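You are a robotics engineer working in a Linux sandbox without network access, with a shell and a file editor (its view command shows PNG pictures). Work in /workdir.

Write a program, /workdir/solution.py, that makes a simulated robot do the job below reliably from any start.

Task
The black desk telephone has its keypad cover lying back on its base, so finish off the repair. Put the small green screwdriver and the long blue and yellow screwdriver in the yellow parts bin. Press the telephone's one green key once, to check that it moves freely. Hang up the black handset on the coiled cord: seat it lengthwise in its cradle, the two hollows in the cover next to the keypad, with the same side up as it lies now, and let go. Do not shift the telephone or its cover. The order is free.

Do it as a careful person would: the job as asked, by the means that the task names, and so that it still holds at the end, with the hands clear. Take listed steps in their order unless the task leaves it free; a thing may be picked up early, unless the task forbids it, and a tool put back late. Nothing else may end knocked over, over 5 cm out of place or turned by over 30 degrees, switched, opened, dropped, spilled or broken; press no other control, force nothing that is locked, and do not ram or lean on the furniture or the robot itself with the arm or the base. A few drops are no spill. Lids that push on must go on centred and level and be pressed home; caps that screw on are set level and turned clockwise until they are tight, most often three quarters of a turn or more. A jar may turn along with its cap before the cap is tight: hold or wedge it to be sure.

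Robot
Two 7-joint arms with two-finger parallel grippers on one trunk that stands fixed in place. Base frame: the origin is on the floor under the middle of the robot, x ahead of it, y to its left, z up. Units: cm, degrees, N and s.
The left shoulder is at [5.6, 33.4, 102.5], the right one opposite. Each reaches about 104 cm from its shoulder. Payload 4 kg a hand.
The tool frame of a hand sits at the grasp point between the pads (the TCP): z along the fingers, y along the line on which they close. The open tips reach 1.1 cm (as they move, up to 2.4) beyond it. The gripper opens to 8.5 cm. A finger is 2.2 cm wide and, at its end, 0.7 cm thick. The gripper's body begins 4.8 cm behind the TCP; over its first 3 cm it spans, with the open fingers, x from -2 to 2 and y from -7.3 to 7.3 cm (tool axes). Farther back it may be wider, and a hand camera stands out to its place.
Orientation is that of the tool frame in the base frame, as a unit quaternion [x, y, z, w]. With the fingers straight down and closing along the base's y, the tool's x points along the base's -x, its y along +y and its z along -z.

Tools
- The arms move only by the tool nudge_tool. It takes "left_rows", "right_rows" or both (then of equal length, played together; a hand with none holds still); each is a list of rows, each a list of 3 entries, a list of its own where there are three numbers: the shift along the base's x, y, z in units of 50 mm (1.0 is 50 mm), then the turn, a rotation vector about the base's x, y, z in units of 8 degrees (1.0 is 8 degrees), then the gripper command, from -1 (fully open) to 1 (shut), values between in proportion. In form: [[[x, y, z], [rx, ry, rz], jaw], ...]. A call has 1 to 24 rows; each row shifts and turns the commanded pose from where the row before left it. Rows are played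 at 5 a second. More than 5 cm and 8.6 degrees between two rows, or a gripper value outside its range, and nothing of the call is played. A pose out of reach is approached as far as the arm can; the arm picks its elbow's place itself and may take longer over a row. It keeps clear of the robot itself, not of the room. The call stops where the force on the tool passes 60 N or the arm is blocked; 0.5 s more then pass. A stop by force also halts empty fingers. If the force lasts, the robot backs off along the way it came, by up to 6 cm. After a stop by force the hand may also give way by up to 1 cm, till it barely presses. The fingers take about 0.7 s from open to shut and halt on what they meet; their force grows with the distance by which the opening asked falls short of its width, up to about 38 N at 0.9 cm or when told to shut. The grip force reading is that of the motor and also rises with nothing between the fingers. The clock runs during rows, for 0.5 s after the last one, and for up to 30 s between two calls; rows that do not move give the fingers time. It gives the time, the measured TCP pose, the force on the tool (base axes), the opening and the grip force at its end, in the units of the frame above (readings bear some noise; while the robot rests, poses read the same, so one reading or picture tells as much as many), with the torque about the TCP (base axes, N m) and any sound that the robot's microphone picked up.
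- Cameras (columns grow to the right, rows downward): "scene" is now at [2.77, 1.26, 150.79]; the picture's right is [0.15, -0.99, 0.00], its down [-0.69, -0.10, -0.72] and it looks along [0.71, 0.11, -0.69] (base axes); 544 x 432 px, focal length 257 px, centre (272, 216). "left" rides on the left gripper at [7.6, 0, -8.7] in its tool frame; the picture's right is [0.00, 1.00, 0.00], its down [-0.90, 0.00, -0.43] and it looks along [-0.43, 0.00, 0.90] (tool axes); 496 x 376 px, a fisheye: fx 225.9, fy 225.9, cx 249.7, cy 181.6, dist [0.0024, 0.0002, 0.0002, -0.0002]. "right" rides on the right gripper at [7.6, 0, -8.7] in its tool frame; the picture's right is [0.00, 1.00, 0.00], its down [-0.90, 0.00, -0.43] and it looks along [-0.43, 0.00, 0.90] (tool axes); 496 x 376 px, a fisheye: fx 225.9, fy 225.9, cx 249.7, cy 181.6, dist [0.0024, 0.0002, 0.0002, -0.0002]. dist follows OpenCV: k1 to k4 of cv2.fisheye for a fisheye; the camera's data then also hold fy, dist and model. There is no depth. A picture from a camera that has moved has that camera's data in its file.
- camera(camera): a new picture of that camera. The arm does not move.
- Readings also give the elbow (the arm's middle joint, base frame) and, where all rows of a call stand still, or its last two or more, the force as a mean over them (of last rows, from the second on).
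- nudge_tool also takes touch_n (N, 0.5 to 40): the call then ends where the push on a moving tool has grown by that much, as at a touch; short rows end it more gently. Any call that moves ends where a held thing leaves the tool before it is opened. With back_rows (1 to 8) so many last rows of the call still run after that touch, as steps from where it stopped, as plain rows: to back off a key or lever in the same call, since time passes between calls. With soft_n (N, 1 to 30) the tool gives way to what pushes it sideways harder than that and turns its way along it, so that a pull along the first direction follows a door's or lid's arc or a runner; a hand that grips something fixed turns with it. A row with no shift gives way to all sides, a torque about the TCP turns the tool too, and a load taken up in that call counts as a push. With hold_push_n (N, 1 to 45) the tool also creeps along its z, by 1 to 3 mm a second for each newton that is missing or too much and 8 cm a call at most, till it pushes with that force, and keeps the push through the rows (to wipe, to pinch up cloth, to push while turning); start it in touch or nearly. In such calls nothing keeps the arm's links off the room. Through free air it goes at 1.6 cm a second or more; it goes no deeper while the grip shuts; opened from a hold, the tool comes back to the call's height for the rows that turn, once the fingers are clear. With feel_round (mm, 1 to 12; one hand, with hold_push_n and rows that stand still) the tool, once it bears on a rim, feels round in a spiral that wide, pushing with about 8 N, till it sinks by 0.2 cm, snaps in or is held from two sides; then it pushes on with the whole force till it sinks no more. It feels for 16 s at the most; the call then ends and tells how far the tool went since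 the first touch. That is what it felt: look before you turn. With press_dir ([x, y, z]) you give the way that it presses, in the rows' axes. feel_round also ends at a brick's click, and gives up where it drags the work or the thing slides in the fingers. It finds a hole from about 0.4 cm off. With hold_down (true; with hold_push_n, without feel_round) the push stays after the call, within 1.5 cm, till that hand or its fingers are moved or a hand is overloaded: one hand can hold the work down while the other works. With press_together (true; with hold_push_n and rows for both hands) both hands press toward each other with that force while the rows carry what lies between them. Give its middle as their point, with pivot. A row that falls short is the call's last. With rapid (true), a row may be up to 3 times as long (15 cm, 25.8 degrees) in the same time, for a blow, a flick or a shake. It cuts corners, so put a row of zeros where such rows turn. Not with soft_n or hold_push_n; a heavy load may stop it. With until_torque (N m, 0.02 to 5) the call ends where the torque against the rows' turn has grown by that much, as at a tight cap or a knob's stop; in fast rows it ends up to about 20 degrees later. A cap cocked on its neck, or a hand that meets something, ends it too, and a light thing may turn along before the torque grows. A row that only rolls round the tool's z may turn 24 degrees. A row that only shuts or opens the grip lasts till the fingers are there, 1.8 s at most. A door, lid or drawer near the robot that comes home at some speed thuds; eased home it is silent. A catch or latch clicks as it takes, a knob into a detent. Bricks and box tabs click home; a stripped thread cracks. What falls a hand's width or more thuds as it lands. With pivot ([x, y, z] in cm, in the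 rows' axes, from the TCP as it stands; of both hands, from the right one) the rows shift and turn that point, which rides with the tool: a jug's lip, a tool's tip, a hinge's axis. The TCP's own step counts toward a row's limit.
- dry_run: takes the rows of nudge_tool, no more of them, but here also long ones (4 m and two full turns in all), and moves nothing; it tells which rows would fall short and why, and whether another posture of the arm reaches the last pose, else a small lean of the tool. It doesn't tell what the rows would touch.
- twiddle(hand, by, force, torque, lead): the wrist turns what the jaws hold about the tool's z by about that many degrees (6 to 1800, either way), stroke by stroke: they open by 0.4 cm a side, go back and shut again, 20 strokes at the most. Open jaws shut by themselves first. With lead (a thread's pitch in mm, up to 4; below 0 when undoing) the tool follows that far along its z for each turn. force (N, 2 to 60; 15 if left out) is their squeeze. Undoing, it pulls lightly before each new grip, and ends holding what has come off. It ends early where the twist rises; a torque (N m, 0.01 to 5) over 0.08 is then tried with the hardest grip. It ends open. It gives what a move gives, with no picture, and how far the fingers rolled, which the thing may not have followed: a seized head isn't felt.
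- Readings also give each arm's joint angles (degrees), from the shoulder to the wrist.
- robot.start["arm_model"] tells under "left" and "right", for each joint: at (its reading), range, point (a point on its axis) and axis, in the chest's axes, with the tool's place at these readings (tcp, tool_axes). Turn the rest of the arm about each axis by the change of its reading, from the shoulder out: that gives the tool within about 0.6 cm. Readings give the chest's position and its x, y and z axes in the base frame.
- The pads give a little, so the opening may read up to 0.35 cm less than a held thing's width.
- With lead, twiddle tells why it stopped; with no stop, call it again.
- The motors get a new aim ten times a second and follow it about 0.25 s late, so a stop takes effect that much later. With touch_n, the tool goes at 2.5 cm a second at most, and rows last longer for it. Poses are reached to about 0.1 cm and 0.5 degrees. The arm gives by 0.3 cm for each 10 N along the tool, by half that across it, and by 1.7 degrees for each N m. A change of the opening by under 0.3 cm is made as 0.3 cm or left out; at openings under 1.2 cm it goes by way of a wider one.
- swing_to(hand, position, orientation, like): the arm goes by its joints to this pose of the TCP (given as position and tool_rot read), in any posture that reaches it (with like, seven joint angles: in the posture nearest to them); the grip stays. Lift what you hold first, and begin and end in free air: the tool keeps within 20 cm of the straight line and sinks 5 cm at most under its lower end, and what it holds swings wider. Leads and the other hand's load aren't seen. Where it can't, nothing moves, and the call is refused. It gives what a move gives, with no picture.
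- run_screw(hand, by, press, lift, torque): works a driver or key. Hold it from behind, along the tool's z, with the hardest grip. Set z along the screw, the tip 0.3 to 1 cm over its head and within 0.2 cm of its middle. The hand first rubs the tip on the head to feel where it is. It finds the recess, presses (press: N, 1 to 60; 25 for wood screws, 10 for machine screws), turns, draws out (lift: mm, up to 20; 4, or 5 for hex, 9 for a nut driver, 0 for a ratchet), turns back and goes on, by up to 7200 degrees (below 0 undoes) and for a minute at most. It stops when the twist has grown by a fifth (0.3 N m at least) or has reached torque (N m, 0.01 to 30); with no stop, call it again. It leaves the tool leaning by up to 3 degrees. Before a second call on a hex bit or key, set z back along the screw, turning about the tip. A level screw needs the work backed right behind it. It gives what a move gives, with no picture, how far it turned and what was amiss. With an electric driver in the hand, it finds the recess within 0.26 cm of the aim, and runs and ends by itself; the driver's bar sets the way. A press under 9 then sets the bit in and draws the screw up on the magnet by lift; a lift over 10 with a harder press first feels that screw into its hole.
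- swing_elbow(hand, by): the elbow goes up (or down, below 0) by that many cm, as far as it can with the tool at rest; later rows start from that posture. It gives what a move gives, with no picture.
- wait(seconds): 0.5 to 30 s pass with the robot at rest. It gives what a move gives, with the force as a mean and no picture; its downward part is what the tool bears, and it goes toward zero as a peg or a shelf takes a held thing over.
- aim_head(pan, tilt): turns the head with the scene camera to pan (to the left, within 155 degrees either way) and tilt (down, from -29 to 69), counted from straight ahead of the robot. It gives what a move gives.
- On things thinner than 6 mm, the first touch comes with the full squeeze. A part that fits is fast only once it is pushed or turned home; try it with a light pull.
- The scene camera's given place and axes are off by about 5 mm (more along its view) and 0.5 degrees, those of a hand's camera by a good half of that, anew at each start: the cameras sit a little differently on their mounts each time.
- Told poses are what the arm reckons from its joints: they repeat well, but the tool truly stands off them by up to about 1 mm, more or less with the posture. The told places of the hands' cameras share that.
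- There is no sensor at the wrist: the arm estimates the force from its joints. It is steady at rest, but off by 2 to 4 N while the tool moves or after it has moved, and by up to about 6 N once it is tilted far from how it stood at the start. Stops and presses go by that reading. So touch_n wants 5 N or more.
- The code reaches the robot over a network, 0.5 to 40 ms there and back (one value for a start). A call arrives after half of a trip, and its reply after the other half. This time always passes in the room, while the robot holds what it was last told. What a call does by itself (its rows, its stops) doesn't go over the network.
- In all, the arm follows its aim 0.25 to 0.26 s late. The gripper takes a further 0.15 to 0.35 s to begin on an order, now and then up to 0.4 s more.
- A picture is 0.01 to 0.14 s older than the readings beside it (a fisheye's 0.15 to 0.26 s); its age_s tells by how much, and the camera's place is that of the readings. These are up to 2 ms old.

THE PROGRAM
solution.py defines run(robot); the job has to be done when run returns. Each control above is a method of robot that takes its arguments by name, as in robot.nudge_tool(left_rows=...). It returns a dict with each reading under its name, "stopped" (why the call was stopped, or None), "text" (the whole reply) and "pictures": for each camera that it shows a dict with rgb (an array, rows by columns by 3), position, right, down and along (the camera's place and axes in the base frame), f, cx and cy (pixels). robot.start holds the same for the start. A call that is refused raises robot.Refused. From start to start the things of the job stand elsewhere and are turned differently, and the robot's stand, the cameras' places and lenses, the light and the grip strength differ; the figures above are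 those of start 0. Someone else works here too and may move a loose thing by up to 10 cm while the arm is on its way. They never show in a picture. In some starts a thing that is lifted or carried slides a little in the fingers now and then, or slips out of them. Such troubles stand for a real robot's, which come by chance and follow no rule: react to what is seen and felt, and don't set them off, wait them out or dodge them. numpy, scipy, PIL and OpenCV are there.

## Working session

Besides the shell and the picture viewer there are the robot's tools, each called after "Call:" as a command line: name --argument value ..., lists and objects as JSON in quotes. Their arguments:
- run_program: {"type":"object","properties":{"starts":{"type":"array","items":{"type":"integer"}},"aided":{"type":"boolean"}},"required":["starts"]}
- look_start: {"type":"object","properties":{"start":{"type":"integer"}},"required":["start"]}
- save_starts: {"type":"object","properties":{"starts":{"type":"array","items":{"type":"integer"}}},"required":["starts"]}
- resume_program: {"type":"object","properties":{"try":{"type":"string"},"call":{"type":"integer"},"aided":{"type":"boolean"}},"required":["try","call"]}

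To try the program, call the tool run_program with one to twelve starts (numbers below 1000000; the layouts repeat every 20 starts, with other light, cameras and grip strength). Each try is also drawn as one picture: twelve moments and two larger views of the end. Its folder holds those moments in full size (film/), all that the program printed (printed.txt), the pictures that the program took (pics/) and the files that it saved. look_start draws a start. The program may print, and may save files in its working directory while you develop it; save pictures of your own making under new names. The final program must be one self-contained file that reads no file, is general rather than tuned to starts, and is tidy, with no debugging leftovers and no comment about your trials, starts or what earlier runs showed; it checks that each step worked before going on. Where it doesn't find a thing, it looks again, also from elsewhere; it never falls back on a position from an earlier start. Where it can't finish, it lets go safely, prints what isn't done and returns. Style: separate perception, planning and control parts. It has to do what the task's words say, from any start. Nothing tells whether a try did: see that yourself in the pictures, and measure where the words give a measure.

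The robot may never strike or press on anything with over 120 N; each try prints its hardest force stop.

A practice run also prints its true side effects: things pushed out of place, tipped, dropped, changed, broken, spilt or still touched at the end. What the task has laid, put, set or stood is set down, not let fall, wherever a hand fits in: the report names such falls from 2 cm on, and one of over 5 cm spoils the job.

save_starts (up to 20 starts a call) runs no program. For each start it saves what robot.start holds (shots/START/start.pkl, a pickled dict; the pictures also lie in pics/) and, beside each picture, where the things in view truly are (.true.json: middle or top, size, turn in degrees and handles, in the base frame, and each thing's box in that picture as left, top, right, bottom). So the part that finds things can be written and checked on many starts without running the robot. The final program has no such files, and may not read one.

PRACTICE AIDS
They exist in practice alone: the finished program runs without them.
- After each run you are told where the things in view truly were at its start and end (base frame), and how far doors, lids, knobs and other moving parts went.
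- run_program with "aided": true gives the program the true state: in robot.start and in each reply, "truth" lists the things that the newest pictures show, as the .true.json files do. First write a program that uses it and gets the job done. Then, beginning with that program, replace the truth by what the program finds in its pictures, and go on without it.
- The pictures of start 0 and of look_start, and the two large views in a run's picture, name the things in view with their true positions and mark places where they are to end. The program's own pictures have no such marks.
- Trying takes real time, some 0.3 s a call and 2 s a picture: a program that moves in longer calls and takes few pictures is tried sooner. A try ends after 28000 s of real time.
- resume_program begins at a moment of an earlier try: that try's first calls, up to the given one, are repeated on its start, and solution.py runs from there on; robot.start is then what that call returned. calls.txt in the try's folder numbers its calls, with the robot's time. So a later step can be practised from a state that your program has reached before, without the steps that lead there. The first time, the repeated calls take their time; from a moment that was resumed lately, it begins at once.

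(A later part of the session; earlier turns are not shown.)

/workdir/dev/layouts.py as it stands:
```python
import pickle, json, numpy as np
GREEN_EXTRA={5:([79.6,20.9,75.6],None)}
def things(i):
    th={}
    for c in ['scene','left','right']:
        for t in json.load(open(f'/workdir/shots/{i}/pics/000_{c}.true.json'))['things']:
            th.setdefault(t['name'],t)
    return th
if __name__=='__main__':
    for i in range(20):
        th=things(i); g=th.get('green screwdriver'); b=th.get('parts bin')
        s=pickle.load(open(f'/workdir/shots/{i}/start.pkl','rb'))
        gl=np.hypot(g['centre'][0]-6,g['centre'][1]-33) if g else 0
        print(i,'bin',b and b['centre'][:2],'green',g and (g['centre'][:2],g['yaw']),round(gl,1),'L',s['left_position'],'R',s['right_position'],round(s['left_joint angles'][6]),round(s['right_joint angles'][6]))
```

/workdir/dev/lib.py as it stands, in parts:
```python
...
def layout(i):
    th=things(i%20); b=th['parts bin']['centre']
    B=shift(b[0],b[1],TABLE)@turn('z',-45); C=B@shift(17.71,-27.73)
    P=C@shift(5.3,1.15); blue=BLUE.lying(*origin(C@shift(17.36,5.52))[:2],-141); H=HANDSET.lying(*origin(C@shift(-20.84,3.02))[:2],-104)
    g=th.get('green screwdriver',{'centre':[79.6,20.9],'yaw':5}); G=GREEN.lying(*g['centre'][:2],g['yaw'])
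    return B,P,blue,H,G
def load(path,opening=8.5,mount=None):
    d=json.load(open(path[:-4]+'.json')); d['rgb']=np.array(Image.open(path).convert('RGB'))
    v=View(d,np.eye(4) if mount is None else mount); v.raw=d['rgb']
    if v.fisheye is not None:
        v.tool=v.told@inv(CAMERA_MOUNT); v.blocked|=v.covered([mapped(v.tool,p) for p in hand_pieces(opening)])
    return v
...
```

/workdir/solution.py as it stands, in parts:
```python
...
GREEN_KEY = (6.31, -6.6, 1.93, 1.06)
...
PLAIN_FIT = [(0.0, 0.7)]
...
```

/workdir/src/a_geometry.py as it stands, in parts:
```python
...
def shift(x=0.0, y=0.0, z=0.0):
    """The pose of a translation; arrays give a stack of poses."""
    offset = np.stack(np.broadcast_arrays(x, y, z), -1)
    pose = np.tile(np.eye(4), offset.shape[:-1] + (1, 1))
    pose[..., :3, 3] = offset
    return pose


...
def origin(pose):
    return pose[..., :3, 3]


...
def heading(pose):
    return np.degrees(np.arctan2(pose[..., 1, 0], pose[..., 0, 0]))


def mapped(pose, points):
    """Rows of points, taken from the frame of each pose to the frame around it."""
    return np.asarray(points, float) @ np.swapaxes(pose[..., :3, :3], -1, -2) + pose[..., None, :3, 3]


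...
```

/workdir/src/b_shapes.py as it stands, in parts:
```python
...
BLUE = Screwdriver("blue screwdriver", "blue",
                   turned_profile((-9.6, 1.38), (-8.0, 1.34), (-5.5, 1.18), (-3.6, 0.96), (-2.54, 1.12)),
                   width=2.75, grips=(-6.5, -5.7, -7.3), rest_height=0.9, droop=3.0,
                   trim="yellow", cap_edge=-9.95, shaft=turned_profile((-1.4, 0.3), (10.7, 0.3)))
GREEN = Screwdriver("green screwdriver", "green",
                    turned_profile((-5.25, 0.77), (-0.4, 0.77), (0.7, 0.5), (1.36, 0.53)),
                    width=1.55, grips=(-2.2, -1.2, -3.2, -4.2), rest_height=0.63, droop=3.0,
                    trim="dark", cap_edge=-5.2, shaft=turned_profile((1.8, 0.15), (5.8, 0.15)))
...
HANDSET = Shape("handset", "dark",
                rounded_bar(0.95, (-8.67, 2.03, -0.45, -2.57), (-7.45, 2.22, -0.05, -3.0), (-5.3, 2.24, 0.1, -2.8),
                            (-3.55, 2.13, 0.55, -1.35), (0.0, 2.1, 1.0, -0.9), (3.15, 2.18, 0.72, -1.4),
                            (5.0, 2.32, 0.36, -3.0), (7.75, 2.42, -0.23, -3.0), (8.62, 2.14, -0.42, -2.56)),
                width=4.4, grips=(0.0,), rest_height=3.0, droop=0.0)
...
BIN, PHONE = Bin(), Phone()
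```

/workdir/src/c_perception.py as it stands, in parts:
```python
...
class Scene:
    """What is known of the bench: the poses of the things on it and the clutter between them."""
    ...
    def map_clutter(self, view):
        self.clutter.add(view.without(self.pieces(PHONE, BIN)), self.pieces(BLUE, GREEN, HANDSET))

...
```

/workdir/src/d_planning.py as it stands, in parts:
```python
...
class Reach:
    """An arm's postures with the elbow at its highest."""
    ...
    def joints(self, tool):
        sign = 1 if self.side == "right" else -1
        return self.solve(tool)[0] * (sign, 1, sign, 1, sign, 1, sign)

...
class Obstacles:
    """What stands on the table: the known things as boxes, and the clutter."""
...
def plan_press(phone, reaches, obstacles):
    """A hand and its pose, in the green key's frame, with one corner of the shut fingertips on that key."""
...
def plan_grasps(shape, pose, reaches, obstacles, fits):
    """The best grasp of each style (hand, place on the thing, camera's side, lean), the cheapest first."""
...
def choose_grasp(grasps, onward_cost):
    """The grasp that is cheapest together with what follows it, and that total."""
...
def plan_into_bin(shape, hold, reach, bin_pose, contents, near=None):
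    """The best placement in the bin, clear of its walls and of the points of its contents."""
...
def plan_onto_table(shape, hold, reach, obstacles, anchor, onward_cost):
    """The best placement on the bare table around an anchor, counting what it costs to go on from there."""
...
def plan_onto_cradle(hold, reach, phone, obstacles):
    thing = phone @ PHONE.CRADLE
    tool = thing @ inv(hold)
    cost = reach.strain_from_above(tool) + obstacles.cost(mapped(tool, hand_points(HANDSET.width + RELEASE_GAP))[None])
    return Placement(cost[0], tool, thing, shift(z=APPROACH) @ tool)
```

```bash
        """Takes the empty hand straight up and on to the swing level, and opens it there."""
        rise = min(rise, SWING_LEVEL - lowest(self.aim, hand_points(WIDE_OPEN)))
        if rise > 0.5:
            self.reaches(self.reach.path(self.aim, shift(z=rise) @ self.aim, 1.5)[1:])
            self.glide(self.reach.raised(self.aim), 3.5)
        self.set_opening(WIDE_OPEN)

    def park(self):
        if max(apart(self.pose, self.home)) > 2.0:
            self.withdraw()
            self.swing(self.home)

    def draw_in(self):
        """From wherever the hand stands at first, straight back to its place by the shoulder."""
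        self.reaches(self.reach.path(self.aim, rigid(origin(self.home), rotation_of(self.aim)), 3.5)[1:])
        self.park()


@dataclass
class Load:
    """A thing in a hand; hold is its pose in the tool's frame, source the tool's pose where it was taken."""
    arm: Arm
    shape: Shape
    hold: np.ndarray
    source: np.ndarray

    @property
    def pose(self):
        return self.arm.pose @ self.hold

    @property
    def points(self):
        return np.vstack([hand_points(self.shape.width), mapped(self.hold, self.shape.edges)])

    @property
    def gripped(self):
        return self.arm.jaw == 1.0 and self.arm.width > 0.4 * self.shape.width


EOF
cat > src/f_job.py <<'EOF'
# ======================================================================================
# The job
# ======================================================================================

ROUNDS = 4
TRIES = 4
HANDOVER_COST = 3.0  # of laying a screwdriver down on its way to the bin and taking it anew


class Job:
    def __init__(self, robot):
        self.robot, readings = robot, dict(robot.start)
        self.arms = {side: Arm(robot, side, readings) for side in ("left", "right")}
        self.reaches = [arm.reach for arm in self.arms.values()]
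        self.scene = Scene()
        self.load = None
        self.failed_grasps = []
        self.key_pressed = self.hung_up = False

    # ---- looking ----

    def bring(self, side, pose):
        """Swings one hand to a pose above the bench, with the other one parked."""
        for arm in self.arms.values():
            if arm.side != side:
                arm.park()
        arm = self.arms[side]
        arm.withdraw()
        if max(apart(arm.pose, pose)) > 1.0:
            arm.swing(pose)
        return arm

    def look_at(self, target, *solids, reaches=None, **wishes):
        """Points a hand's camera at a spot, past all but the given things; returns the arm and its picture."""
        side, pose = plan_view(reaches or self.reaches, target, Obstacles(self.scene, *solids), **wishes)
        if side is None:
            raise Setback("no hand can look there")
        arm = self.bring(side, pose)
        return arm, arm.look()

    def survey(self):
        """Gets the arms out of the head camera's way and finds the large things with it."""
        for arm in self.arms.values():
            arm.draw_in()
        pan, tilt = self.robot.start["head pan, tilt"]
        for aside in (0, 20, -20):
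            if aside:
                self.arms["left"].call("aim_head", pan=pan + aside, tilt=tilt)
            view = View(self.robot.camera(camera="scene")["pictures"]["scene"])
            if all([solid in self.scene.poses or self.scene.locate(view, solid) for solid in (PHONE, BIN, HANDSET)]):
                break

    def find(self, solid):
        """Has a hand's camera look at a thing from close by, searching the bench if need be."""
        for spot in plan_search(self.scene, solid):
            for _ in range(2):
                try:
                    _, view = self.look_at(spot, solid)
                except Setback:
                    break
                shows = self.scene.locate(view, solid)
                for other in (BIN, HANDSET, BLUE, GREEN):
                    if other is not solid and self.on_table(other):
                        self.scene.locate(view, other)
                self.scene.map_clutter(view)
                if not shows:
                    break
                looked_at, spot = spot, plan_search(self.scene, solid)[0]
                if norm(spot - looked_at) < 8.0:
                    return
        raise Setback(f"the {solid.name} is not to be seen")

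    def on_table(self, solid):
        return solid not in self.scene.in_bin and not (solid is HANDSET and self.hung_up)

    def measure_keypad(self, arm, view):
        mount_errors = self.scene.measure_keypad(arm.side, view)
        for side, mount_error in (mount_errors or {}).items():
            self.arms[side].mount_error = mount_error
        return mount_errors is not None

    def calibrate(self, arm):
        """Looks at the keypad from several sides, which tells how the hand's camera sits on its mount."""
        if not arm.calibrated:
            for swivel, distance in ((-60.0, 25.0), (60.0, 25.0), (0.0, 36.0)):
                keypad = origin(self.scene.poses[PHONE] @ PHONE.KEYPAD)
                _, view = self.look_at(keypad, PHONE, reaches=[arm.reach], distance=distance, swivel=swivel)
                arm.calibrated |= self.measure_keypad(arm, view)

    def require(self, *solids):
        for solid in solids:
            if solid not in self.scene.poses:
                self.find(solid)

    # ---- taking and carrying ----

    def grasps(self, shape, pose, fits=None):
        fits = fits or (WIDE_FITS if shape is HANDSET else TIGHT_FITS)
        grasps = plan_grasps(shape, pose, self.reaches, Obstacles(self.scene, shape), fits)
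        for grasp in grasps:
            grasp.cost += sum(np.less(apart(grasp.tool, failed), (0.7, 10.0)).all() for failed in self.failed_grasps)
        return sorted(grasps, key=lambda grasp: grasp.cost)

    def refine(self, arm, shape, grasp):
        """The same style of grasp by a new picture, or None if the thing is no longer there."""
        before, view = self.scene.poses[shape], arm.look()
        if not self.scene.locate(view, shape) or np.greater(apart(self.scene.poses[shape], before), (2.5, 15.0)).any():
            return None
        self.scene.locate(view, BIN)
        return next((new for new in self.grasps(shape, self.scene.poses[shape]) if new.style == grasp.style), None)

    def hover_over(self, shape, onward_cost):
        """Brings a hand straight above a thing; returns the grasp, or None if it has to be planned anew."""
        self.find(shape)
        grasp, _ = choose_grasp(self.grasps(shape, self.scene.poses[shape]), onward_cost)
        if grasp is None:
            raise Setback(f"no hand can take the {shape.name} where it lies")
        arm = self.arms[grasp.side]
        self.calibrate(arm)
        self.bring(arm.side, arm.reach.raised(grasp.tool))
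        for _ in range(2):
            if (grasp := self.refine(arm, shape, grasp)) is None:
                return None
            arm.glide(shift(z=APPROACH) @ grasp.tool)
        return grasp

    def close_on(self, shape, grasp):
        """Goes down around a thing and shuts the fingers; returns whether they hold it."""
        arm, expected = self.arms[grasp.side], self.scene.poses[shape]
        arm.set_opening(grasp.opening)
        if arm.feel_toward(entering(grasp.tool, shape.width, grasp.opening)) > 0.35:
            self.failed_grasps.append(grasp.tool)
            return False
        seen, fit = refit_lying(arm.look(), shape, expected)
        if fit < 0.5 or apart(seen, expected)[0] > 1.2:
            return False
        for opening in np.arange(grasp.opening - 1.2, shape.width + 1.4, -1.2):
            arm.glide(entering(grasp.tool, shape.width, opening))
            arm.set_opening(opening)
        arm.glide(grasp.tool)
        arm.set_opening(0.0)
        if abs(arm.width - shape.width) < 0.5:
            return True
        self.failed_grasps.append(grasp.tool)
        arm.set_opening(grasp.opening)
        return False

    def pick_up(self, shape, onward_cost):
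        for _ in range(TRIES):
            grasp = self.hover_over(shape, onward_cost)
            if grasp is not None and self.close_on(shape, grasp):
                break
        else:
            raise Setback(f"the fingers did not get hold of the {shape.name}")
        arm = self.arms[grasp.side]
        self.load = Load(arm, shape, grasp.hold, grasp.tool)
        del self.scene.poses[shape]
        arm.glide(shift(z=APPROACH) @ grasp.tool, 1.5)
        self.look_at_load()

    def look_at_load(self):
        """Sees how the thing now sits in the fingers; returns the picture without it."""
        load = self.load
        view = load.arm.look()
        pose = fit_held(view, load.shape, load.pose) if load.gripped else None
        if pose is None:
            raise Setback(f"the {load.shape.name} has slipped")
        load.hold = inv(load.arm.pose) @ pose
        return view.without(pieces_of(load.shape, pose))

    def carry(self, goal):
        arm = self.load.arm
        poses = plan_carry(arm.reach, arm.aim, goal, self.load.points, Obstacles(self.scene))
        arm.glide(poses[0], 2.0)
        arm.travel(poses[1:])
        arm.glide(goal, 2.0)

    def let_go(self, rise=APPROACH):
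        arm, shape = self.load.arm, self.load.shape
        self.load = None
        arm.set_opening(shape.width + RELEASE_GAP)
        arm.withdraw(rise)

    def lay_on_table(self, tool):
        load = self.load
        self.carry(shift(z=APPROACH) @ tool)
        load.arm.feel_toward(tool)
        self.scene.poses[load.shape] = load.shape.lying(*origin(load.pose)[:2], heading(load.pose))
        self.let_go()

    def recover(self):
        """After a setback: a thing still in the hand goes back to where it was taken, and the hands go up."""
        load = self.load
        if load is not None:
            with contextlib.suppress(Setback):
                if load.gripped:
                    self.lay_on_table(load.source)
            if self.load is not None:
                self.scene.poses[load.shape] = load.shape.lying(*origin(load.pose)[:2], heading(load.pose))
                if load.gripped:
                    load.arm.feel_toward(shift(z=TABLE - lowest(load.arm.aim, load.points)) @ load.arm.aim)
                self.load = None
                load.arm.set_opening(load.shape.width + RELEASE_GAP)
        for arm in self.arms.values():
            with contextlib.suppress(Setback):
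                arm.withdraw(OVER_RIM)

    # ---- the key ----

    def press_key(self):
        self.require(PHONE)
        side, _ = plan_press(self.scene.poses[PHONE], self.reaches, Obstacles(self.scene, PHONE))
        if side is None:
            raise Setback("the green key is out of reach")
        arm = self.arms[side]
        self.calibrate(arm)
        _, on_key = plan_press(self.scene.poses[PHONE], [arm.reach], Obstacles(self.scene, PHONE))
        if on_key is None or not arm.calibrated:
            raise Setback("the green key cannot be aimed at")

        def over_key(height):
            return self.scene.poses[PHONE] @ PHONE.GREEN_KEY @ shift(z=height) @ on_key

        self.bring(side, arm.reach.raised(over_key(0.0)))
        arm.glide(over_key(5.0))
        if not self.measure_keypad(arm, arm.look()):
            raise Setback("the keypad does not show from close by")
        arm.set_opening(0.0)
        arm.glide(over_key(0.6), 1.5)
        inward = origin(over_key(-1.0)) - origin(over_key(0.0))
        self.key_pressed, _ = arm.press(over_key(0.0), inward, np.arange(-0.15, 1.0, 0.15), 8.0)
        arm.withdraw()
        if not self.key_pressed:
            raise Setback("the green key did not click")

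    # ---- the screwdrivers ----

    def into_bin(self, shape, hold, side, near=None):
        contents = np.vstack([np.empty((0, 3)), *self.scene.in_bin.values()])
        return plan_into_bin(shape, hold, self.arms[side].reach, self.scene.poses[BIN], contents, near)

    def lower_into_bin(self, dearest):
        """Returns whether the screwdriver was laid in the bin; if not, it is still in the hand."""
        load, arm = self.load, self.load.arm
        plan = self.into_bin(load.shape, load.hold, arm.side)
        if plan.cost > dearest:
            return False
        self.carry(plan.above)
        for _ in range(TRIES):
            view = self.look_at_load()
            if not self.scene.locate(view, BIN):
                return False
            before, plan = plan, self.into_bin(load.shape, load.hold, arm.side, plan.tool)
            if plan.cost > dearest + 1.5:
                return False
            self.carry(plan.above)
            if np.greater(apart(plan.tool, before.tool), (3.0, 15.0)).any():
                continue
            past_ledge = shift(z=APPROACH - OVER_RIM) @ plan.above
            way_in = (past_ledge, shift(z=APPROACH) @ plan.tool)
            if all(arm.feel_toward(pose) < 0.5 for pose in way_in) and arm.feel_toward(plan.tool) < 1.2:
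                self.let_go(OVER_RIM)
                return True
            arm.glide(shift(z=max(origin(past_ledge)[2] - origin(arm.aim)[2], 0.0)) @ arm.aim, 1.0)
            arm.glide(past_ledge, 1.0)
            arm.glide(plan.above, 1.0)
        return False

    def hand_over(self):
        """Lays the screwdriver on the table in such a way that a new grasp gets it into the bin."""
        load, costs = self.load, {}

        def to_bin(grasp):
            if grasp.style not in costs:
                costs[grasp.style] = self.into_bin(load.shape, grasp.hold, grasp.side).cost
            return costs[grasp.style]

        plan = plan_onto_table(load.shape, load.hold, load.arm.reach, Obstacles(self.scene),
                               origin(self.scene.poses[BIN]) * (1, 1, 0),
                               lambda lying: choose_grasp(self.grasps(load.shape, lying, PLAIN_FIT), to_bin)[1])
        if plan.tool is None:
            raise Setback(f"there is no room to lay the {load.shape.name} down")
        self.lay_on_table(plan.tool)

    def check_bin(self):
        for _ in range(2):
            _, view = self.look_at(origin(self.scene.poses[BIN]), BIN, distance=36.0)
            if self.scene.locate(view, BIN):
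                self.scene.look_into_bin(view)
                self.scene.map_clutter(view)
                for shape in self.scene.in_bin:
                    self.scene.poses.pop(shape, None)
                return
            self.find(BIN)
        raise Setback("the inside of the bin is not to be seen")

    def stow(self, shape):
        self.require(PHONE, BIN)
        for attempt in range(TRIES):
            self.check_bin()
            if shape in self.scene.in_bin:
                return
            dearest = HANDOVER_COST + attempt
            self.pick_up(shape, lambda grasp: min(self.into_bin(shape, grasp.hold, grasp.side).cost, dearest))
            if not self.lower_into_bin(dearest + 0.5):
                self.hand_over()
        raise Setback(f"the {shape.name} did not get into the bin")

    # ---- the handset ----

    def onto_cradle(self, hold, side):
        return plan_onto_cradle(hold, self.arms[side].reach, self.scene.poses[PHONE], Obstacles(self.scene, HANDSET))

    def hang_up(self):
        self.require(PHONE)
        self.pick_up(HANDSET, lambda grasp: self.onto_cradle(grasp.hold, grasp.side).cost)
        load, arm = self.load, self.load.arm
        for _ in range(TRIES):
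            # Beside the telephone the handset stands out against the table, and the keypad shows.
            beside = shift(*(-9.0 * self.scene.poses[PHONE][:3, 0]))
            self.carry(beside @ self.onto_cradle(load.hold, arm.side).above)
            self.measure_keypad(arm, self.look_at_load())
            plan = self.onto_cradle(load.hold, arm.side)
            self.carry(plan.above)
            if arm.feel_toward(shift(z=0.9) @ plan.tool) < 0.3:
                clicked, depth = arm.press(plan.tool, np.array((0, 0, -1.0)), np.arange(-0.6, 1.3, 0.2), 6.0)
                if clicked:
                    self.hung_up = True
                    self.let_go()
                    return
            arm.glide(shift(z=APPROACH) @ arm.aim, 1.5)
        raise Setback("the handset did not settle on the hook")

    def check_cradle(self):
        _, view = self.look_at(origin(self.scene.poses[PHONE] @ PHONE.KEYPAD), PHONE, distance=28.0)
        self.hung_up = shows_hung_up(view, self.scene.poses[PHONE])

    # ---- all of it ----

    def open_steps(self):
        steps = (("press the green key", self.key_pressed, self.press_key),
                 ("put the blue screwdriver in the bin", BLUE in self.scene.in_bin, lambda: self.stow(BLUE)),
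                 ("put the green screwdriver in the bin", GREEN in self.scene.in_bin, lambda: self.stow(GREEN)),
                 ("hang up the handset", self.hung_up, self.hang_up))
        return {name: step for name, done, step in steps if not done}

    def attempt(self, name, step):
        try:
            step()
        except Setback as setback:
            print(f"Could not {name}: {setback}")
            with contextlib.suppress(Setback):
                self.recover()

    def work(self):
        self.attempt("survey the bench", self.survey)
        for _ in range(ROUNDS):
            for name, step in self.open_steps().items():
                self.attempt(name, step)
            if self.hung_up:
                self.attempt("check the cradle", self.check_cradle)
            if not self.open_steps():
                break
        for arm in self.arms.values():
            self.attempt("park an arm", arm.park)
        print("Not done: " + "; ".join(self.open_steps()) if self.open_steps() else "Done.")


def run(robot):
    Job(robot).work()
EOF
sed -i 's/^import copy$/import contextlib\nimport copy/' src/a_geometry.py
sed -i 's/def tool_pose(position, yaw, lean=0.0, roll=0.0):/def tool_pose(position, yaw, lean=0.0, roll=0.0):/' src/a_geometry.py
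python - <<'EOF'
import pickle
s=pickle.load(open('/workdir/shots/0/start.pkl','rb')); print(s.keys())
EOF
cd dev && python t6.py | tail -36
```

```text
dict_keys(['stopped', 'text', 'clock', 'left_position', 'left_tool_rot', 'left_wrist_force', 'left_torque', 'left_grip_width', 'left_gripper_force', 'left_joint angles', 'left_elbow', 'right_position', 'right_tool_rot', 'right_wrist_force', 'right_torque', 'right_grip_width', 'right_gripper_force', 'right_joint angles', 'right_elbow', 'chest position', 'chest axes', 'head pan, tilt', 'pictures', 'arm_model'])
12 right [ 0.02 -0.02  0.04] [ 0.03 -0.03 -0.01] [225.9 225.9] [249.7 181.6] (376, 496, 3)
16 left [ 0.06 -0.09 -0.01] [ 0.03 -0.01 -0.02] [225.9 225.9] [249.7 181.6] (376, 496, 3)
16 right [ 0.03 -0.03  0.01] [-0.01  0.04  0.01] [225.9 225.9] [249.7 181.6] (376, 496, 3)
043 green screwdriver (-0.07 -0.04 -0.00|0.3) 1.00 1.00 0.9s refit 1.00
046 green screwdriver (-0.04 -0.04 -0.00|0.4) 0.98 1.00 0.5s refit 0.98
052 green screwdriver (-0.00 0.03 -0.00|0.9) 0.99 1.00 0.6s refit 0.99
096 blue screwdriver (-0.16 0.04 -0.01|-0.8) 0.98 1.00 0.4s refit 1.00
099 blue screwdriver (-0.23 0.04 -0.01|-0.4) 0.99 1.00 0.4s refit 1.00
104 blue screwdriver (-0.31 -0.03 -0.02|-0.5) 0.97 1.00 0.6s refit 0.98
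146 handset (0.02 0.09 0.00|-0.6) 0.89 1.00 1.3s refit 0.89
150 handset (-0.00 0.03 0.00|-0.4) 0.89 1.00 1.3s refit 0.89
154 handset (0.00 -0.01 0.00|-0.3) 0.99 1.00 1.4s refit 0.99
037 handset (0.02 -0.00 0.00|-0.7) 0.98 0.00 0.7s refit 0.98
012 handset None False 1.0s refit 0.96
043 handset None False 0.0s refit 0.00
096 handset None False 0.4s refit 0.00
060 green screwdriver [ 0.1   0.03 -0.13] [ 0.   -4.83  0.32] 0.9975062344139651 0.1s
068 green screwdriver [ 0.09 -0.01 -0.16] [-0.   -5.47  0.01] 0.9975308641975309 0.1s
   bin (0.02 0.04 0.00|0.7) 0.9439411008679371 0.31168389320373535 (0.02 0.04 0.00|0.6)
111 blue screwdriver [ 0.08 -0.06  0.06] [0.   1.21 0.03] 0.9564502875924404 0.1s
119 blue screwdriver [-0.09 -0.07 -0.25] [0.   2.26 0.67] 0.9202714164546225 0.1s
   bin (0.03 0.26 0.00|0.2) 0.9284895450736138 0.28897714614868164 (0.03 0.26 0.00|0.2)
125 blue screwdriver [ 0.   -0.07  0.3 ] [ 0.   -0.85  0.41] 0.9163879598662207 0.1s
   bin (0.01 0.20 0.00|0.2) 0.9854726799653079 0.34461045265197754 (0.01 0.12 0.00|0.2)
161 handset [-0.   -0.14  0.18] [ 0.   -0.95 -0.3 ] 0.9828580162005197 0.5s
167 handset [0. 0. 0.] [0. 0. 0.] False 5.4s
037 bin (-0.24 0.52 0.00|-0.2) 0.9388986013986014 0.5200152397155762 (-0.24 0.44 0.00|-0.4) [0, 0]
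043 bin None 0.0 0.21747088432312012 None [0, 0]
090 bin (0.02 0.12 0.00|-0.1) 0.8609018612599847 0.33582592010498047 (0.02 0.09 0.00|0.1) [0, 26]
139 bin (0.03 0.07 0.00|0.2) 0.9290389418423067 0.3960554599761963 (0.03 0.09 0.00|0.2) [28, 17]
012 bin None 0.0 0.205061674118042 None [0, 0]
146 bin (-0.23 0.35 0.00|0.4) 0.8352028696883174 0.22176313400268555 (-0.23 0.35 0.00|0.4) [0, 0]
012 False (-0.03 -0.08 0.00|1.0)
188 True (0.12 0.05 0.00|-1.0)
194 True (0.32 0.19 0.00|-3.0)
032 False (-0.02 0.05 0.00|-0.0)
```

```bash
cd /workdir && sed -i 's/^IN_FINGERS = .*/IN_FINGERS = (1.5, 0.15, 0.4, 0.0, 3.0, 1.0)/' src/c_perception.py && cat > dev/plantest.py <<'EOF'
from lib import *
reaches={'left':Reach('left',(6,33,102.5)),'right':Reach('right',(6,-33,102.5))}; RS=list(reaches.values())
M=np.load('/workdir/dev/mounts2.npz'); R='/workdir/runs/009_start2/pics/'
def L(n,o=8.5): return load(glob.glob(R+n+'_*.png')[0],o,M['left' if glob.glob(R+n+'_left.png') else 'right'])
def scene_of(i):
    sc=Scene(); sc.poses=dict(zip((BIN,PHONE,BLUE,HANDSET,GREEN),layout(2)))
    D=layout(i)[0]@inv(layout(2)[0]); sc.poses={k:D@p for k,p in sc.poses.items()}
    for n in('012','037','043','096'):
        v=L(n); v.pose=D@v.pose; v.eye=origin(v.pose); sc.map_clutter(v)
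    sc.poses[GREEN]=layout(i)[4]
    return sc
if __name__=='__main__':
  sc=scene_of(2); c=sc.clutter; im=np.zeros(c.bare.shape+(3,),np.uint8); im[c.bare]=200; im[...,0][c.taken]=(60+35*c.heights[c.taken]); Image.fromarray(cv2.resize(im[::-1,::-1].transpose(1,0,2),None,fx=2,fy=2)).save('/workdir/view/a.png')
  for i in (map(int,sys.argv[1:]) if sys.argv[1:] else range(20)):
    sc=scene_of(i); B,P=sc.poses[BIN],sc.poses[PHONE]; t=time.time()
    side,k=plan_press(P,RS,Obstacles(sc,PHONE)); print(i,'press',side,reaches[side].joints(P@PHONE.GREEN_KEY@k).round(),k[:3,2],'%.1fs'%(time.time()-t))
    contents=np.empty((0,3))
    for shape in (BLUE,GREEN):
        t=time.time(); cache={}
        def tobin(g):
            if g.style not in cache: cache[g.style]=plan_into_bin(shape,g.hold,reaches[g.side],B,contents)
            return cache[g.style].cost
        pose=sc.poses[shape]; gs=plan_grasps(shape,pose,RS,Obstacles(sc,shape),TIGHT_FITS); g,tot=choose_grasp(gs,lambda g:min(tobin(g),3)); sc.poses.pop(shape)
        if g is None: print('   NO GRASP'); continue
        print('  ',shape.name[:4],g.style,'open %.1f cost %.2f + %.2f'%(g.opening,g.cost,tobin(g)),'%.1fs'%(time.time()-t)); t=time.time()
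        if tobin(g)>3.5:
            cache={}; ch=lambda ly: choose_grasp(plan_grasps(shape,ly,RS,Obstacles(sc,shape),PLAIN_FIT),tobin)
            pl=plan_onto_table(shape,g.hold,reaches[g.side],Obstacles(sc),origin(B)*(1,1,0),lambda ly:ch(ly)[1])
            if pl.tool is None: print('   NO RELAY'); continue
            g,tot=ch(pl.thing); loc=inv(B@shift(17.71,-27.73))@pl.thing; print('      relay cost %.2f'%pl.cost,origin(loc),round(heading(loc)),g.style,'%.2f %.2f'%(g.cost,tobin(g)),'%.1fs'%(time.time()-t))
        pl=cache[g.style]; loc=inv(B)@pl.thing; print('      in bin',origin(loc),round(heading(loc)),'side',origin(inv(B)@pl.above)-origin(inv(B)@pl.tool))
        contents=mapped(pl.thing,shape.body[::3,:3])
    t=time.time(); gs=plan_grasps(HANDSET,sc.poses[HANDSET],RS,Obstacles(sc,HANDSET),WIDE_FITS)
    g,tot=choose_grasp(gs,lambda g:plan_onto_cradle(g.hold,reaches[g.side],P,Obstacles(sc,HANDSET)).cost); print('   handset',g.style,g.opening,'%.2f %.2f'%(g.cost,tot),'%.1fs'%(time.time()-t))
EOF
cd dev && time python plantest.py
```

```text
0 press right [ 31.  57.   0.  64.  32.  58. -61.] [ 0.46 -0.11 -0.88] 0.0s
   NO GRASP
   gree ('left', -4.2, 180, 0) open 4.8 cost 1.85 + 0.26 0.2s
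      in bin [-0.4  -5.21  1.38] -124 side [ 0.   0.  13.5]
   handset ('left', 0.0, 0, 18) 7.0 0.14 0.31 0.1s
1 press right [ 35.  51.   0.  80.  35.  52. 109.] [ 0.46 -0.11 -0.88] 0.0s
   blue ('right', -7.3, 180, 18) open 3.5 cost 2.51 + inf 0.2s
      relay cost 2.40 [-2.15 17.83  0.9 ] -135 ('left', -7.3, 180, 12) 0.20 1.38 1.1s
      in bin [0.77 0.51 1.52] 60 side [ 0.   -0.57 13.5 ]
   gree ('left', -3.2, 180, 0) open 8.5 cost 4.39 + 0.30 0.3s
      in bin [-0.48  4.95  1.19] 124 side [ 0.  -0.4 13.5]
   handset ('left', 0.0, 0, 18) 7.0 0.14 0.31 0.0s
2 press right [ 33.  41.   0. 102.  44.  41. -81.] [ 0.46 -0.11 -0.88] 0.0s
   blue ('right', -5.7, 0, 0) open 4.2 cost 0.54 + 1.58 0.4s
      in bin [0.32 0.35 1.34] 64 side [-0.   -0.75 13.5 ]
   gree ('left', -3.2, 180, 0) open 3.0 cost 0.20 + 0.26 0.2s
      in bin [-0.17  4.95  1.38] 56 side [ 0.  -0.4 13.5]
   handset ('left', 0.0, 180, -18) 7.0 0.28 0.84 0.0s
3 press right [ 16.  46.   0.  91.  42.  39. -62.] [ 0.46 -0.11 -0.88] 0.0s
   blue ('right', -6.5, 180, 12) open 3.5 cost 2.41 + inf 0.2s
      relay cost 4.37 [-4.98 15.    0.9 ] -120 ('left', -7.3, 180, 12) 0.74 1.38 1.7s
      in bin [-0.77  0.49  1.52] 120 side [ 0.   -0.55 13.5 ]
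   gree ('left', -4.2, 180, 0) open 2.4 cost 2.92 + 0.19 0.2s
      in bin [0.3  4.95 1.03] 56 side [ 0.  -0.4 13.5]
   handset ('right', 0.0, 180, -12) 7.0 0.06 0.49 0.1s
4 press right [ 36.  56.   0.  67.  32.  58. -66.] [ 0.46 -0.11 -0.88] 0.0s
   blue ('right', -7.3, 180, 24) open 3.5 cost 4.75 + inf 0.1s
      relay cost 3.02 [-6.4  16.42  0.9 ] -135 ('left', -7.3, 180, 12) 0.20 1.40 0.5s
      in bin [-0.84  0.51  1.71] 120 side [-0.   -0.56 13.5 ]
   gree ('left', -4.2, 0, 0) open 2.4 cost 1.49 + 0.35 0.2s
      in bin [ 2.34 -0.07  1.03] -56 side [ 0.   0.  13.5]
   handset ('left', 0.0, 0, 18) 7.0 0.14 0.31 0.0s
5 press right [ 29.  47.   0.  89.  39.  45. -70.] [ 0.46 -0.11 -0.88] 0.0s
   blue ('right', -6.5, 180, 12) open 3.5 cost 1.37 + inf 0.4s
      relay cost 2.16 [-3.57 16.42  0.9 ] -135 ('left', -7.3, 180, 12) 0.20 1.31 1.6s
      in bin [0.77 0.51 1.52] 60 side [ 0.   -0.57 13.5 ]
   gree ('left', -2.2, 0, 6) open 8.5 cost 3.04 + 0.30 0.1s
      in bin [2.45 1.47 1.03] -52 side [ 0.   0.  13.5]
   handset ('left', 0.0, 0, 18) 7.0 0.15 0.31 0.0s
6 press right [ 27.  43.   0. 100.  44.  40. -75.] [ 0.46 -0.11 -0.88] 0.0s
   blue ('right', -6.5, 180, 6) open 4.2 cost 0.39 + inf 0.5s
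      relay cost 3.02 [ 7.75 24.9   0.9 ] -45 ('left', -5.7, 0, 0) 0.30 1.33 2.6s
      in bin [0.25 0.37 1.3 ] 64 side [-0.   -0.78 13.5 ]
   gree ('left', -2.2, 0, 0) open 3.0 cost 0.24 + 0.39 0.3s
      in bin [2.43 2.85 1.19] -52 side [ 0.   0.  13.5]
   handset ('left', 0.0, 0, 24) 7.0 0.27 0.52 0.1s
7 press right [ 36.  56.   0.  67.  32.  58. -66.] [ 0.46 -0.11 -0.88] 0.0s
   blue ('right', -7.3, 180, 24) open 3.5 cost 4.75 + inf 0.1s
      relay cost 4.38 [-7.81  3.69  0.9 ] -90 ('left', -6.5, 0, -6) 0.16 1.40 0.7s
      in bin [-0.24  0.25  1.33] 116 side [ 0.   -0.66 13.5 ]
   gree ('left', -2.2, 180, 0) open 3.0 cost 0.79 + 0.23 0.2s
      in bin [0.77 4.95 1.23] 124 side [ 0.  -0.4 13.5]
   handset ('left', 0.0, 0, 18) 7.0 0.14 0.31 0.0s
8 press right [ 33.  41.   0. 102.  44.  41. -81.] [ 0.46 -0.11 -0.88] 0.0s
   blue ('right', -5.7, 0, 0) open 4.2 cost 0.54 + 1.58 0.4s
      in bin [0.32 0.35 1.34] 64 side [-0.   -0.75 13.5 ]
   gree ('left', -3.2, 180, 0) open 3.0 cost 0.20 + 0.26 0.3s
      in bin [-0.17  4.95  1.38] 56 side [ 0.  -0.4 13.5]
   handset ('left', 0.0, 180, -18) 7.0 0.28 0.84 0.0s
9 press right [ 22.  44.   0.  96.  43.  39. -69.] [ 0.46 -0.11 -0.88] 0.0s
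   blue ('right', -7.3, 0, -12) open 3.5 cost 1.06 + inf 0.3s
      relay cost 2.68 [ 4.92 24.9   0.9 ] -45 ('left', -5.7, 0, 0) 0.30 1.49 1.5s
      in bin [0.32 0.31 1.33] 64 side [-0.   -0.71 13.5 ]
   gree ('left', -3.2, 0, 0) open 3.0 cost 0.61 + 0.34 0.2s
      in bin [1.79 0.76 1.03] -56 side [ 0.   0.  13.5]
   handset ('left', 0.0, 180, -18) 7.0 0.14 0.34 0.0s
10 press right [ 25.  53.   0.  74.  35.  51. -60.] [ 0.46 -0.11 -0.88] 0.0s
   blue ('right', -7.3, 180, 24) open 3.5 cost 4.97 + inf 0.1s
      relay cost 4.52 [-7.81  3.69  0.9 ] -90 ('left', -5.7, 0, 0) 0.14 1.39 0.9s
      in bin [-0.32  0.35  1.34] 116 side [ 0.   -0.75 13.5 ]
   gree ('left', -4.2, 0, 6) open 7.2 cost 2.93 + 0.34 0.2s
      in bin [-2.22  4.95  1.03] 124 side [ 0.  -0.4 13.5]
   handset ('left', 0.0, 0, 18) 7.0 0.14 0.31 0.0s
11 press right [ 25.  39.   0. 109.  50.  35. -81.] [ 0.46 -0.11 -0.88] 0.0s
   blue ('right', -6.5, 0, -6) open 4.2 cost 0.30 + 1.39 0.6s
      in bin [0.24 0.25 1.33] 64 side [ 0.   -0.66 13.5 ]
   gree ('left', -3.2, 180, 0) open 3.0 cost 0.55 + 0.23 0.4s
      in bin [-0.2   4.95  1.23] 56 side [ 0.  -0.4 13.5]
   handset ('left', 0.0, 0, 18) 7.0 0.18 0.74 0.0s
12 press right [ 27.  43.   0. 100.  44.  40. -75.] [ 0.46 -0.11 -0.88] 0.0s
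   blue ('right', -6.5, 180, 6) open 4.2 cost 0.42 + inf 0.4s
      relay cost 2.37 [ 0.67 17.83  0.9 ] -150 ('left', -5.7, 180, 12) 0.40 1.16 1.8s
      in bin [0.48 0.79 1.31] 60 side [ 0.   -0.84 13.5 ]
   gree ('left', -2.2, 180, 0) open 3.0 cost 0.24 + 0.26 0.3s
      in bin [-0.73  4.95  1.38] 56 side [ 0.  -0.4 13.5]
   handset ('left', 0.0, 0, 24) 7.0 0.27 0.52 0.1s
13 press right [ 29.  47.   0.  89.  39.  45. -70.] [ 0.46 -0.11 -0.88] 0.0s
   blue ('right', -6.5, 180, 12) open 3.5 cost 1.37 + inf 0.2s
      relay cost 3.91 [ 4.92 22.07  0.9 ] -30 ('left', -6.5, 0, -6) 0.17 1.39 1.8s
      in bin [0.24 0.25 1.33] 64 side [ 0.   -0.66 13.5 ]
   gree ('left', -2.2, 0, 0) open 3.0 cost 0.24 + 0.39 0.3s
      in bin [2.43 0.76 1.19] -52 side [ 0.   0.  13.5]
   handset ('left', 0.0, 0, 18) 7.0 0.15 0.31 0.1s
14 press right [ 27.  43.   0. 100.  44.  40. -75.] [ 0.46 -0.11 -0.88] 0.0s
   blue ('right', -6.5, 180, 6) open 4.2 cost 0.39 + inf 0.6s
      relay cost 2.11 [-4.98 15.    0.9 ] -135 ('left', -6.5, 0, -6) 0.02 1.51 2.6s
      in bin [0.35 0.23 1.71] 64 side [-0.   -0.64 13.5 ]
   gree ('left', -2.2, 180, 0) open 3.0 cost 1.01 + 0.21 0.2s
      in bin [-0.77  4.95  1.23] 56 side [ 0.  -0.4 13.5]
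   handset ('left', 0.0, 0, 24) 7.0 0.27 0.52 0.0s
15 press right [ 30.  52.   0.  78.  35.  51. -66.] [ 0.46 -0.11 -0.88] 0.0s
   blue ('right', -7.3, 180, 18) open 3.5 cost 3.37 + inf 0.1s
      relay cost 2.49 [-3.57 16.42  0.9 ] -135 ('left', -6.5, 180, 12) 0.20 1.20 0.6s
      in bin [-0.82 -0.22  1.3 ] 120 side [ 0.   0.  13.5]
   gree ('left', -3.2, 180, 6) open 3.0 cost 1.23 + 0.19 0.1s
      in bin [0.38 5.19 1.38] 128 side [-0.  -0.4 13.5]
   handset ('left', 0.0, 0, 18) 7.0 0.14 0.31 0.0s
16 press right [ 29.  47.   0.  89.  39.  45. -70.] [ 0.46 -0.11 -0.88] 0.0s
   blue ('right', -6.5, 180, 12) open 3.5 cost 1.37 + inf 0.2s
      relay cost 2.17 [-2.15 17.83  0.9 ] -150 ('left', -6.5, 180, 12) 0.20 1.14 1.4s
      in bin [ 0.8  -0.22  1.3 ] 60 side [ 0.   0.  13.5]
   gree ('left', -2.2, 180, 0) open 3.0 cost 0.93 + 0.28 0.2s
      in bin [0.11 3.65 1.04] 124 side [ 0.   0.  13.5]
   handset ('left', 0.0, 0, 18) 7.0 0.15 0.31 0.1s
17 press right [ 27.  43.   0. 100.  44.  40. -75.] [ 0.46 -0.11 -0.88] 0.0s
   blue ('right', -6.5, 180, 6) open 4.2 cost 0.39 + inf 0.4s
      relay cost 2.21 [-4.98 17.83  0.9 ] -120 ('left', -6.5, 0, -6) 0.02 1.51 2.0s
      in bin [0.35 0.23 1.71] 64 side [-0.   -0.64 13.5 ]
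   gree ('left', -4.2, 180, 0) open 3.0 cost 1.08 + 0.29 0.2s
      in bin [-0.31  4.95  1.27] 56 side [ 0.  -0.4 13.5]
   handset ('left', 0.0, 0, 24) 7.0 0.27 0.52 0.0s
18 press right [ 33.  41.   0. 102.  44.  41. -81.] [ 0.46 -0.11 -0.88] 0.0s
   blue ('right', -5.7, 0, 0) open 4.2 cost 0.54 + 1.58 0.4s
      in bin [0.32 0.35 1.34] 64 side [-0.   -0.75 13.5 ]
   gree ('left', -3.2, 180, 0) open 3.0 cost 0.20 + 0.26 0.4s
      in bin [-0.17  4.95  1.38] 56 side [ 0.  -0.4 13.5]
   handset ('left', 0.0, 180, -18) 7.0 0.28 0.84 0.1s
19 press right [ 35.  51.   0.  80.  35.  52. 109.] [ 0.46 -0.11 -0.88] 0.0s
   blue ('right', -7.3, 180, 18) open 3.5 cost 2.51 + inf 0.2s
      relay cost 3.71 [11.99 17.83  0.9 ] -45 ('left', -5.7, 0, 0) 0.30 1.49 0.8s
      in bin [0.32 0.31 1.33] 64 side [ 0.   -0.71 13.5 ]
   gree ('left', -3.2, 180, 0) open 3.0 cost 0.20 + 0.30 0.3s
      in bin [-0.48  4.95  1.19] 124 side [ 0.  -0.4 13.5]
   handset ('left', 0.0, 0, 18) 7.0 0.14 0.31 0.0s
real	0m48.516s
user	1m15.391s
sys	0m0.803s
```

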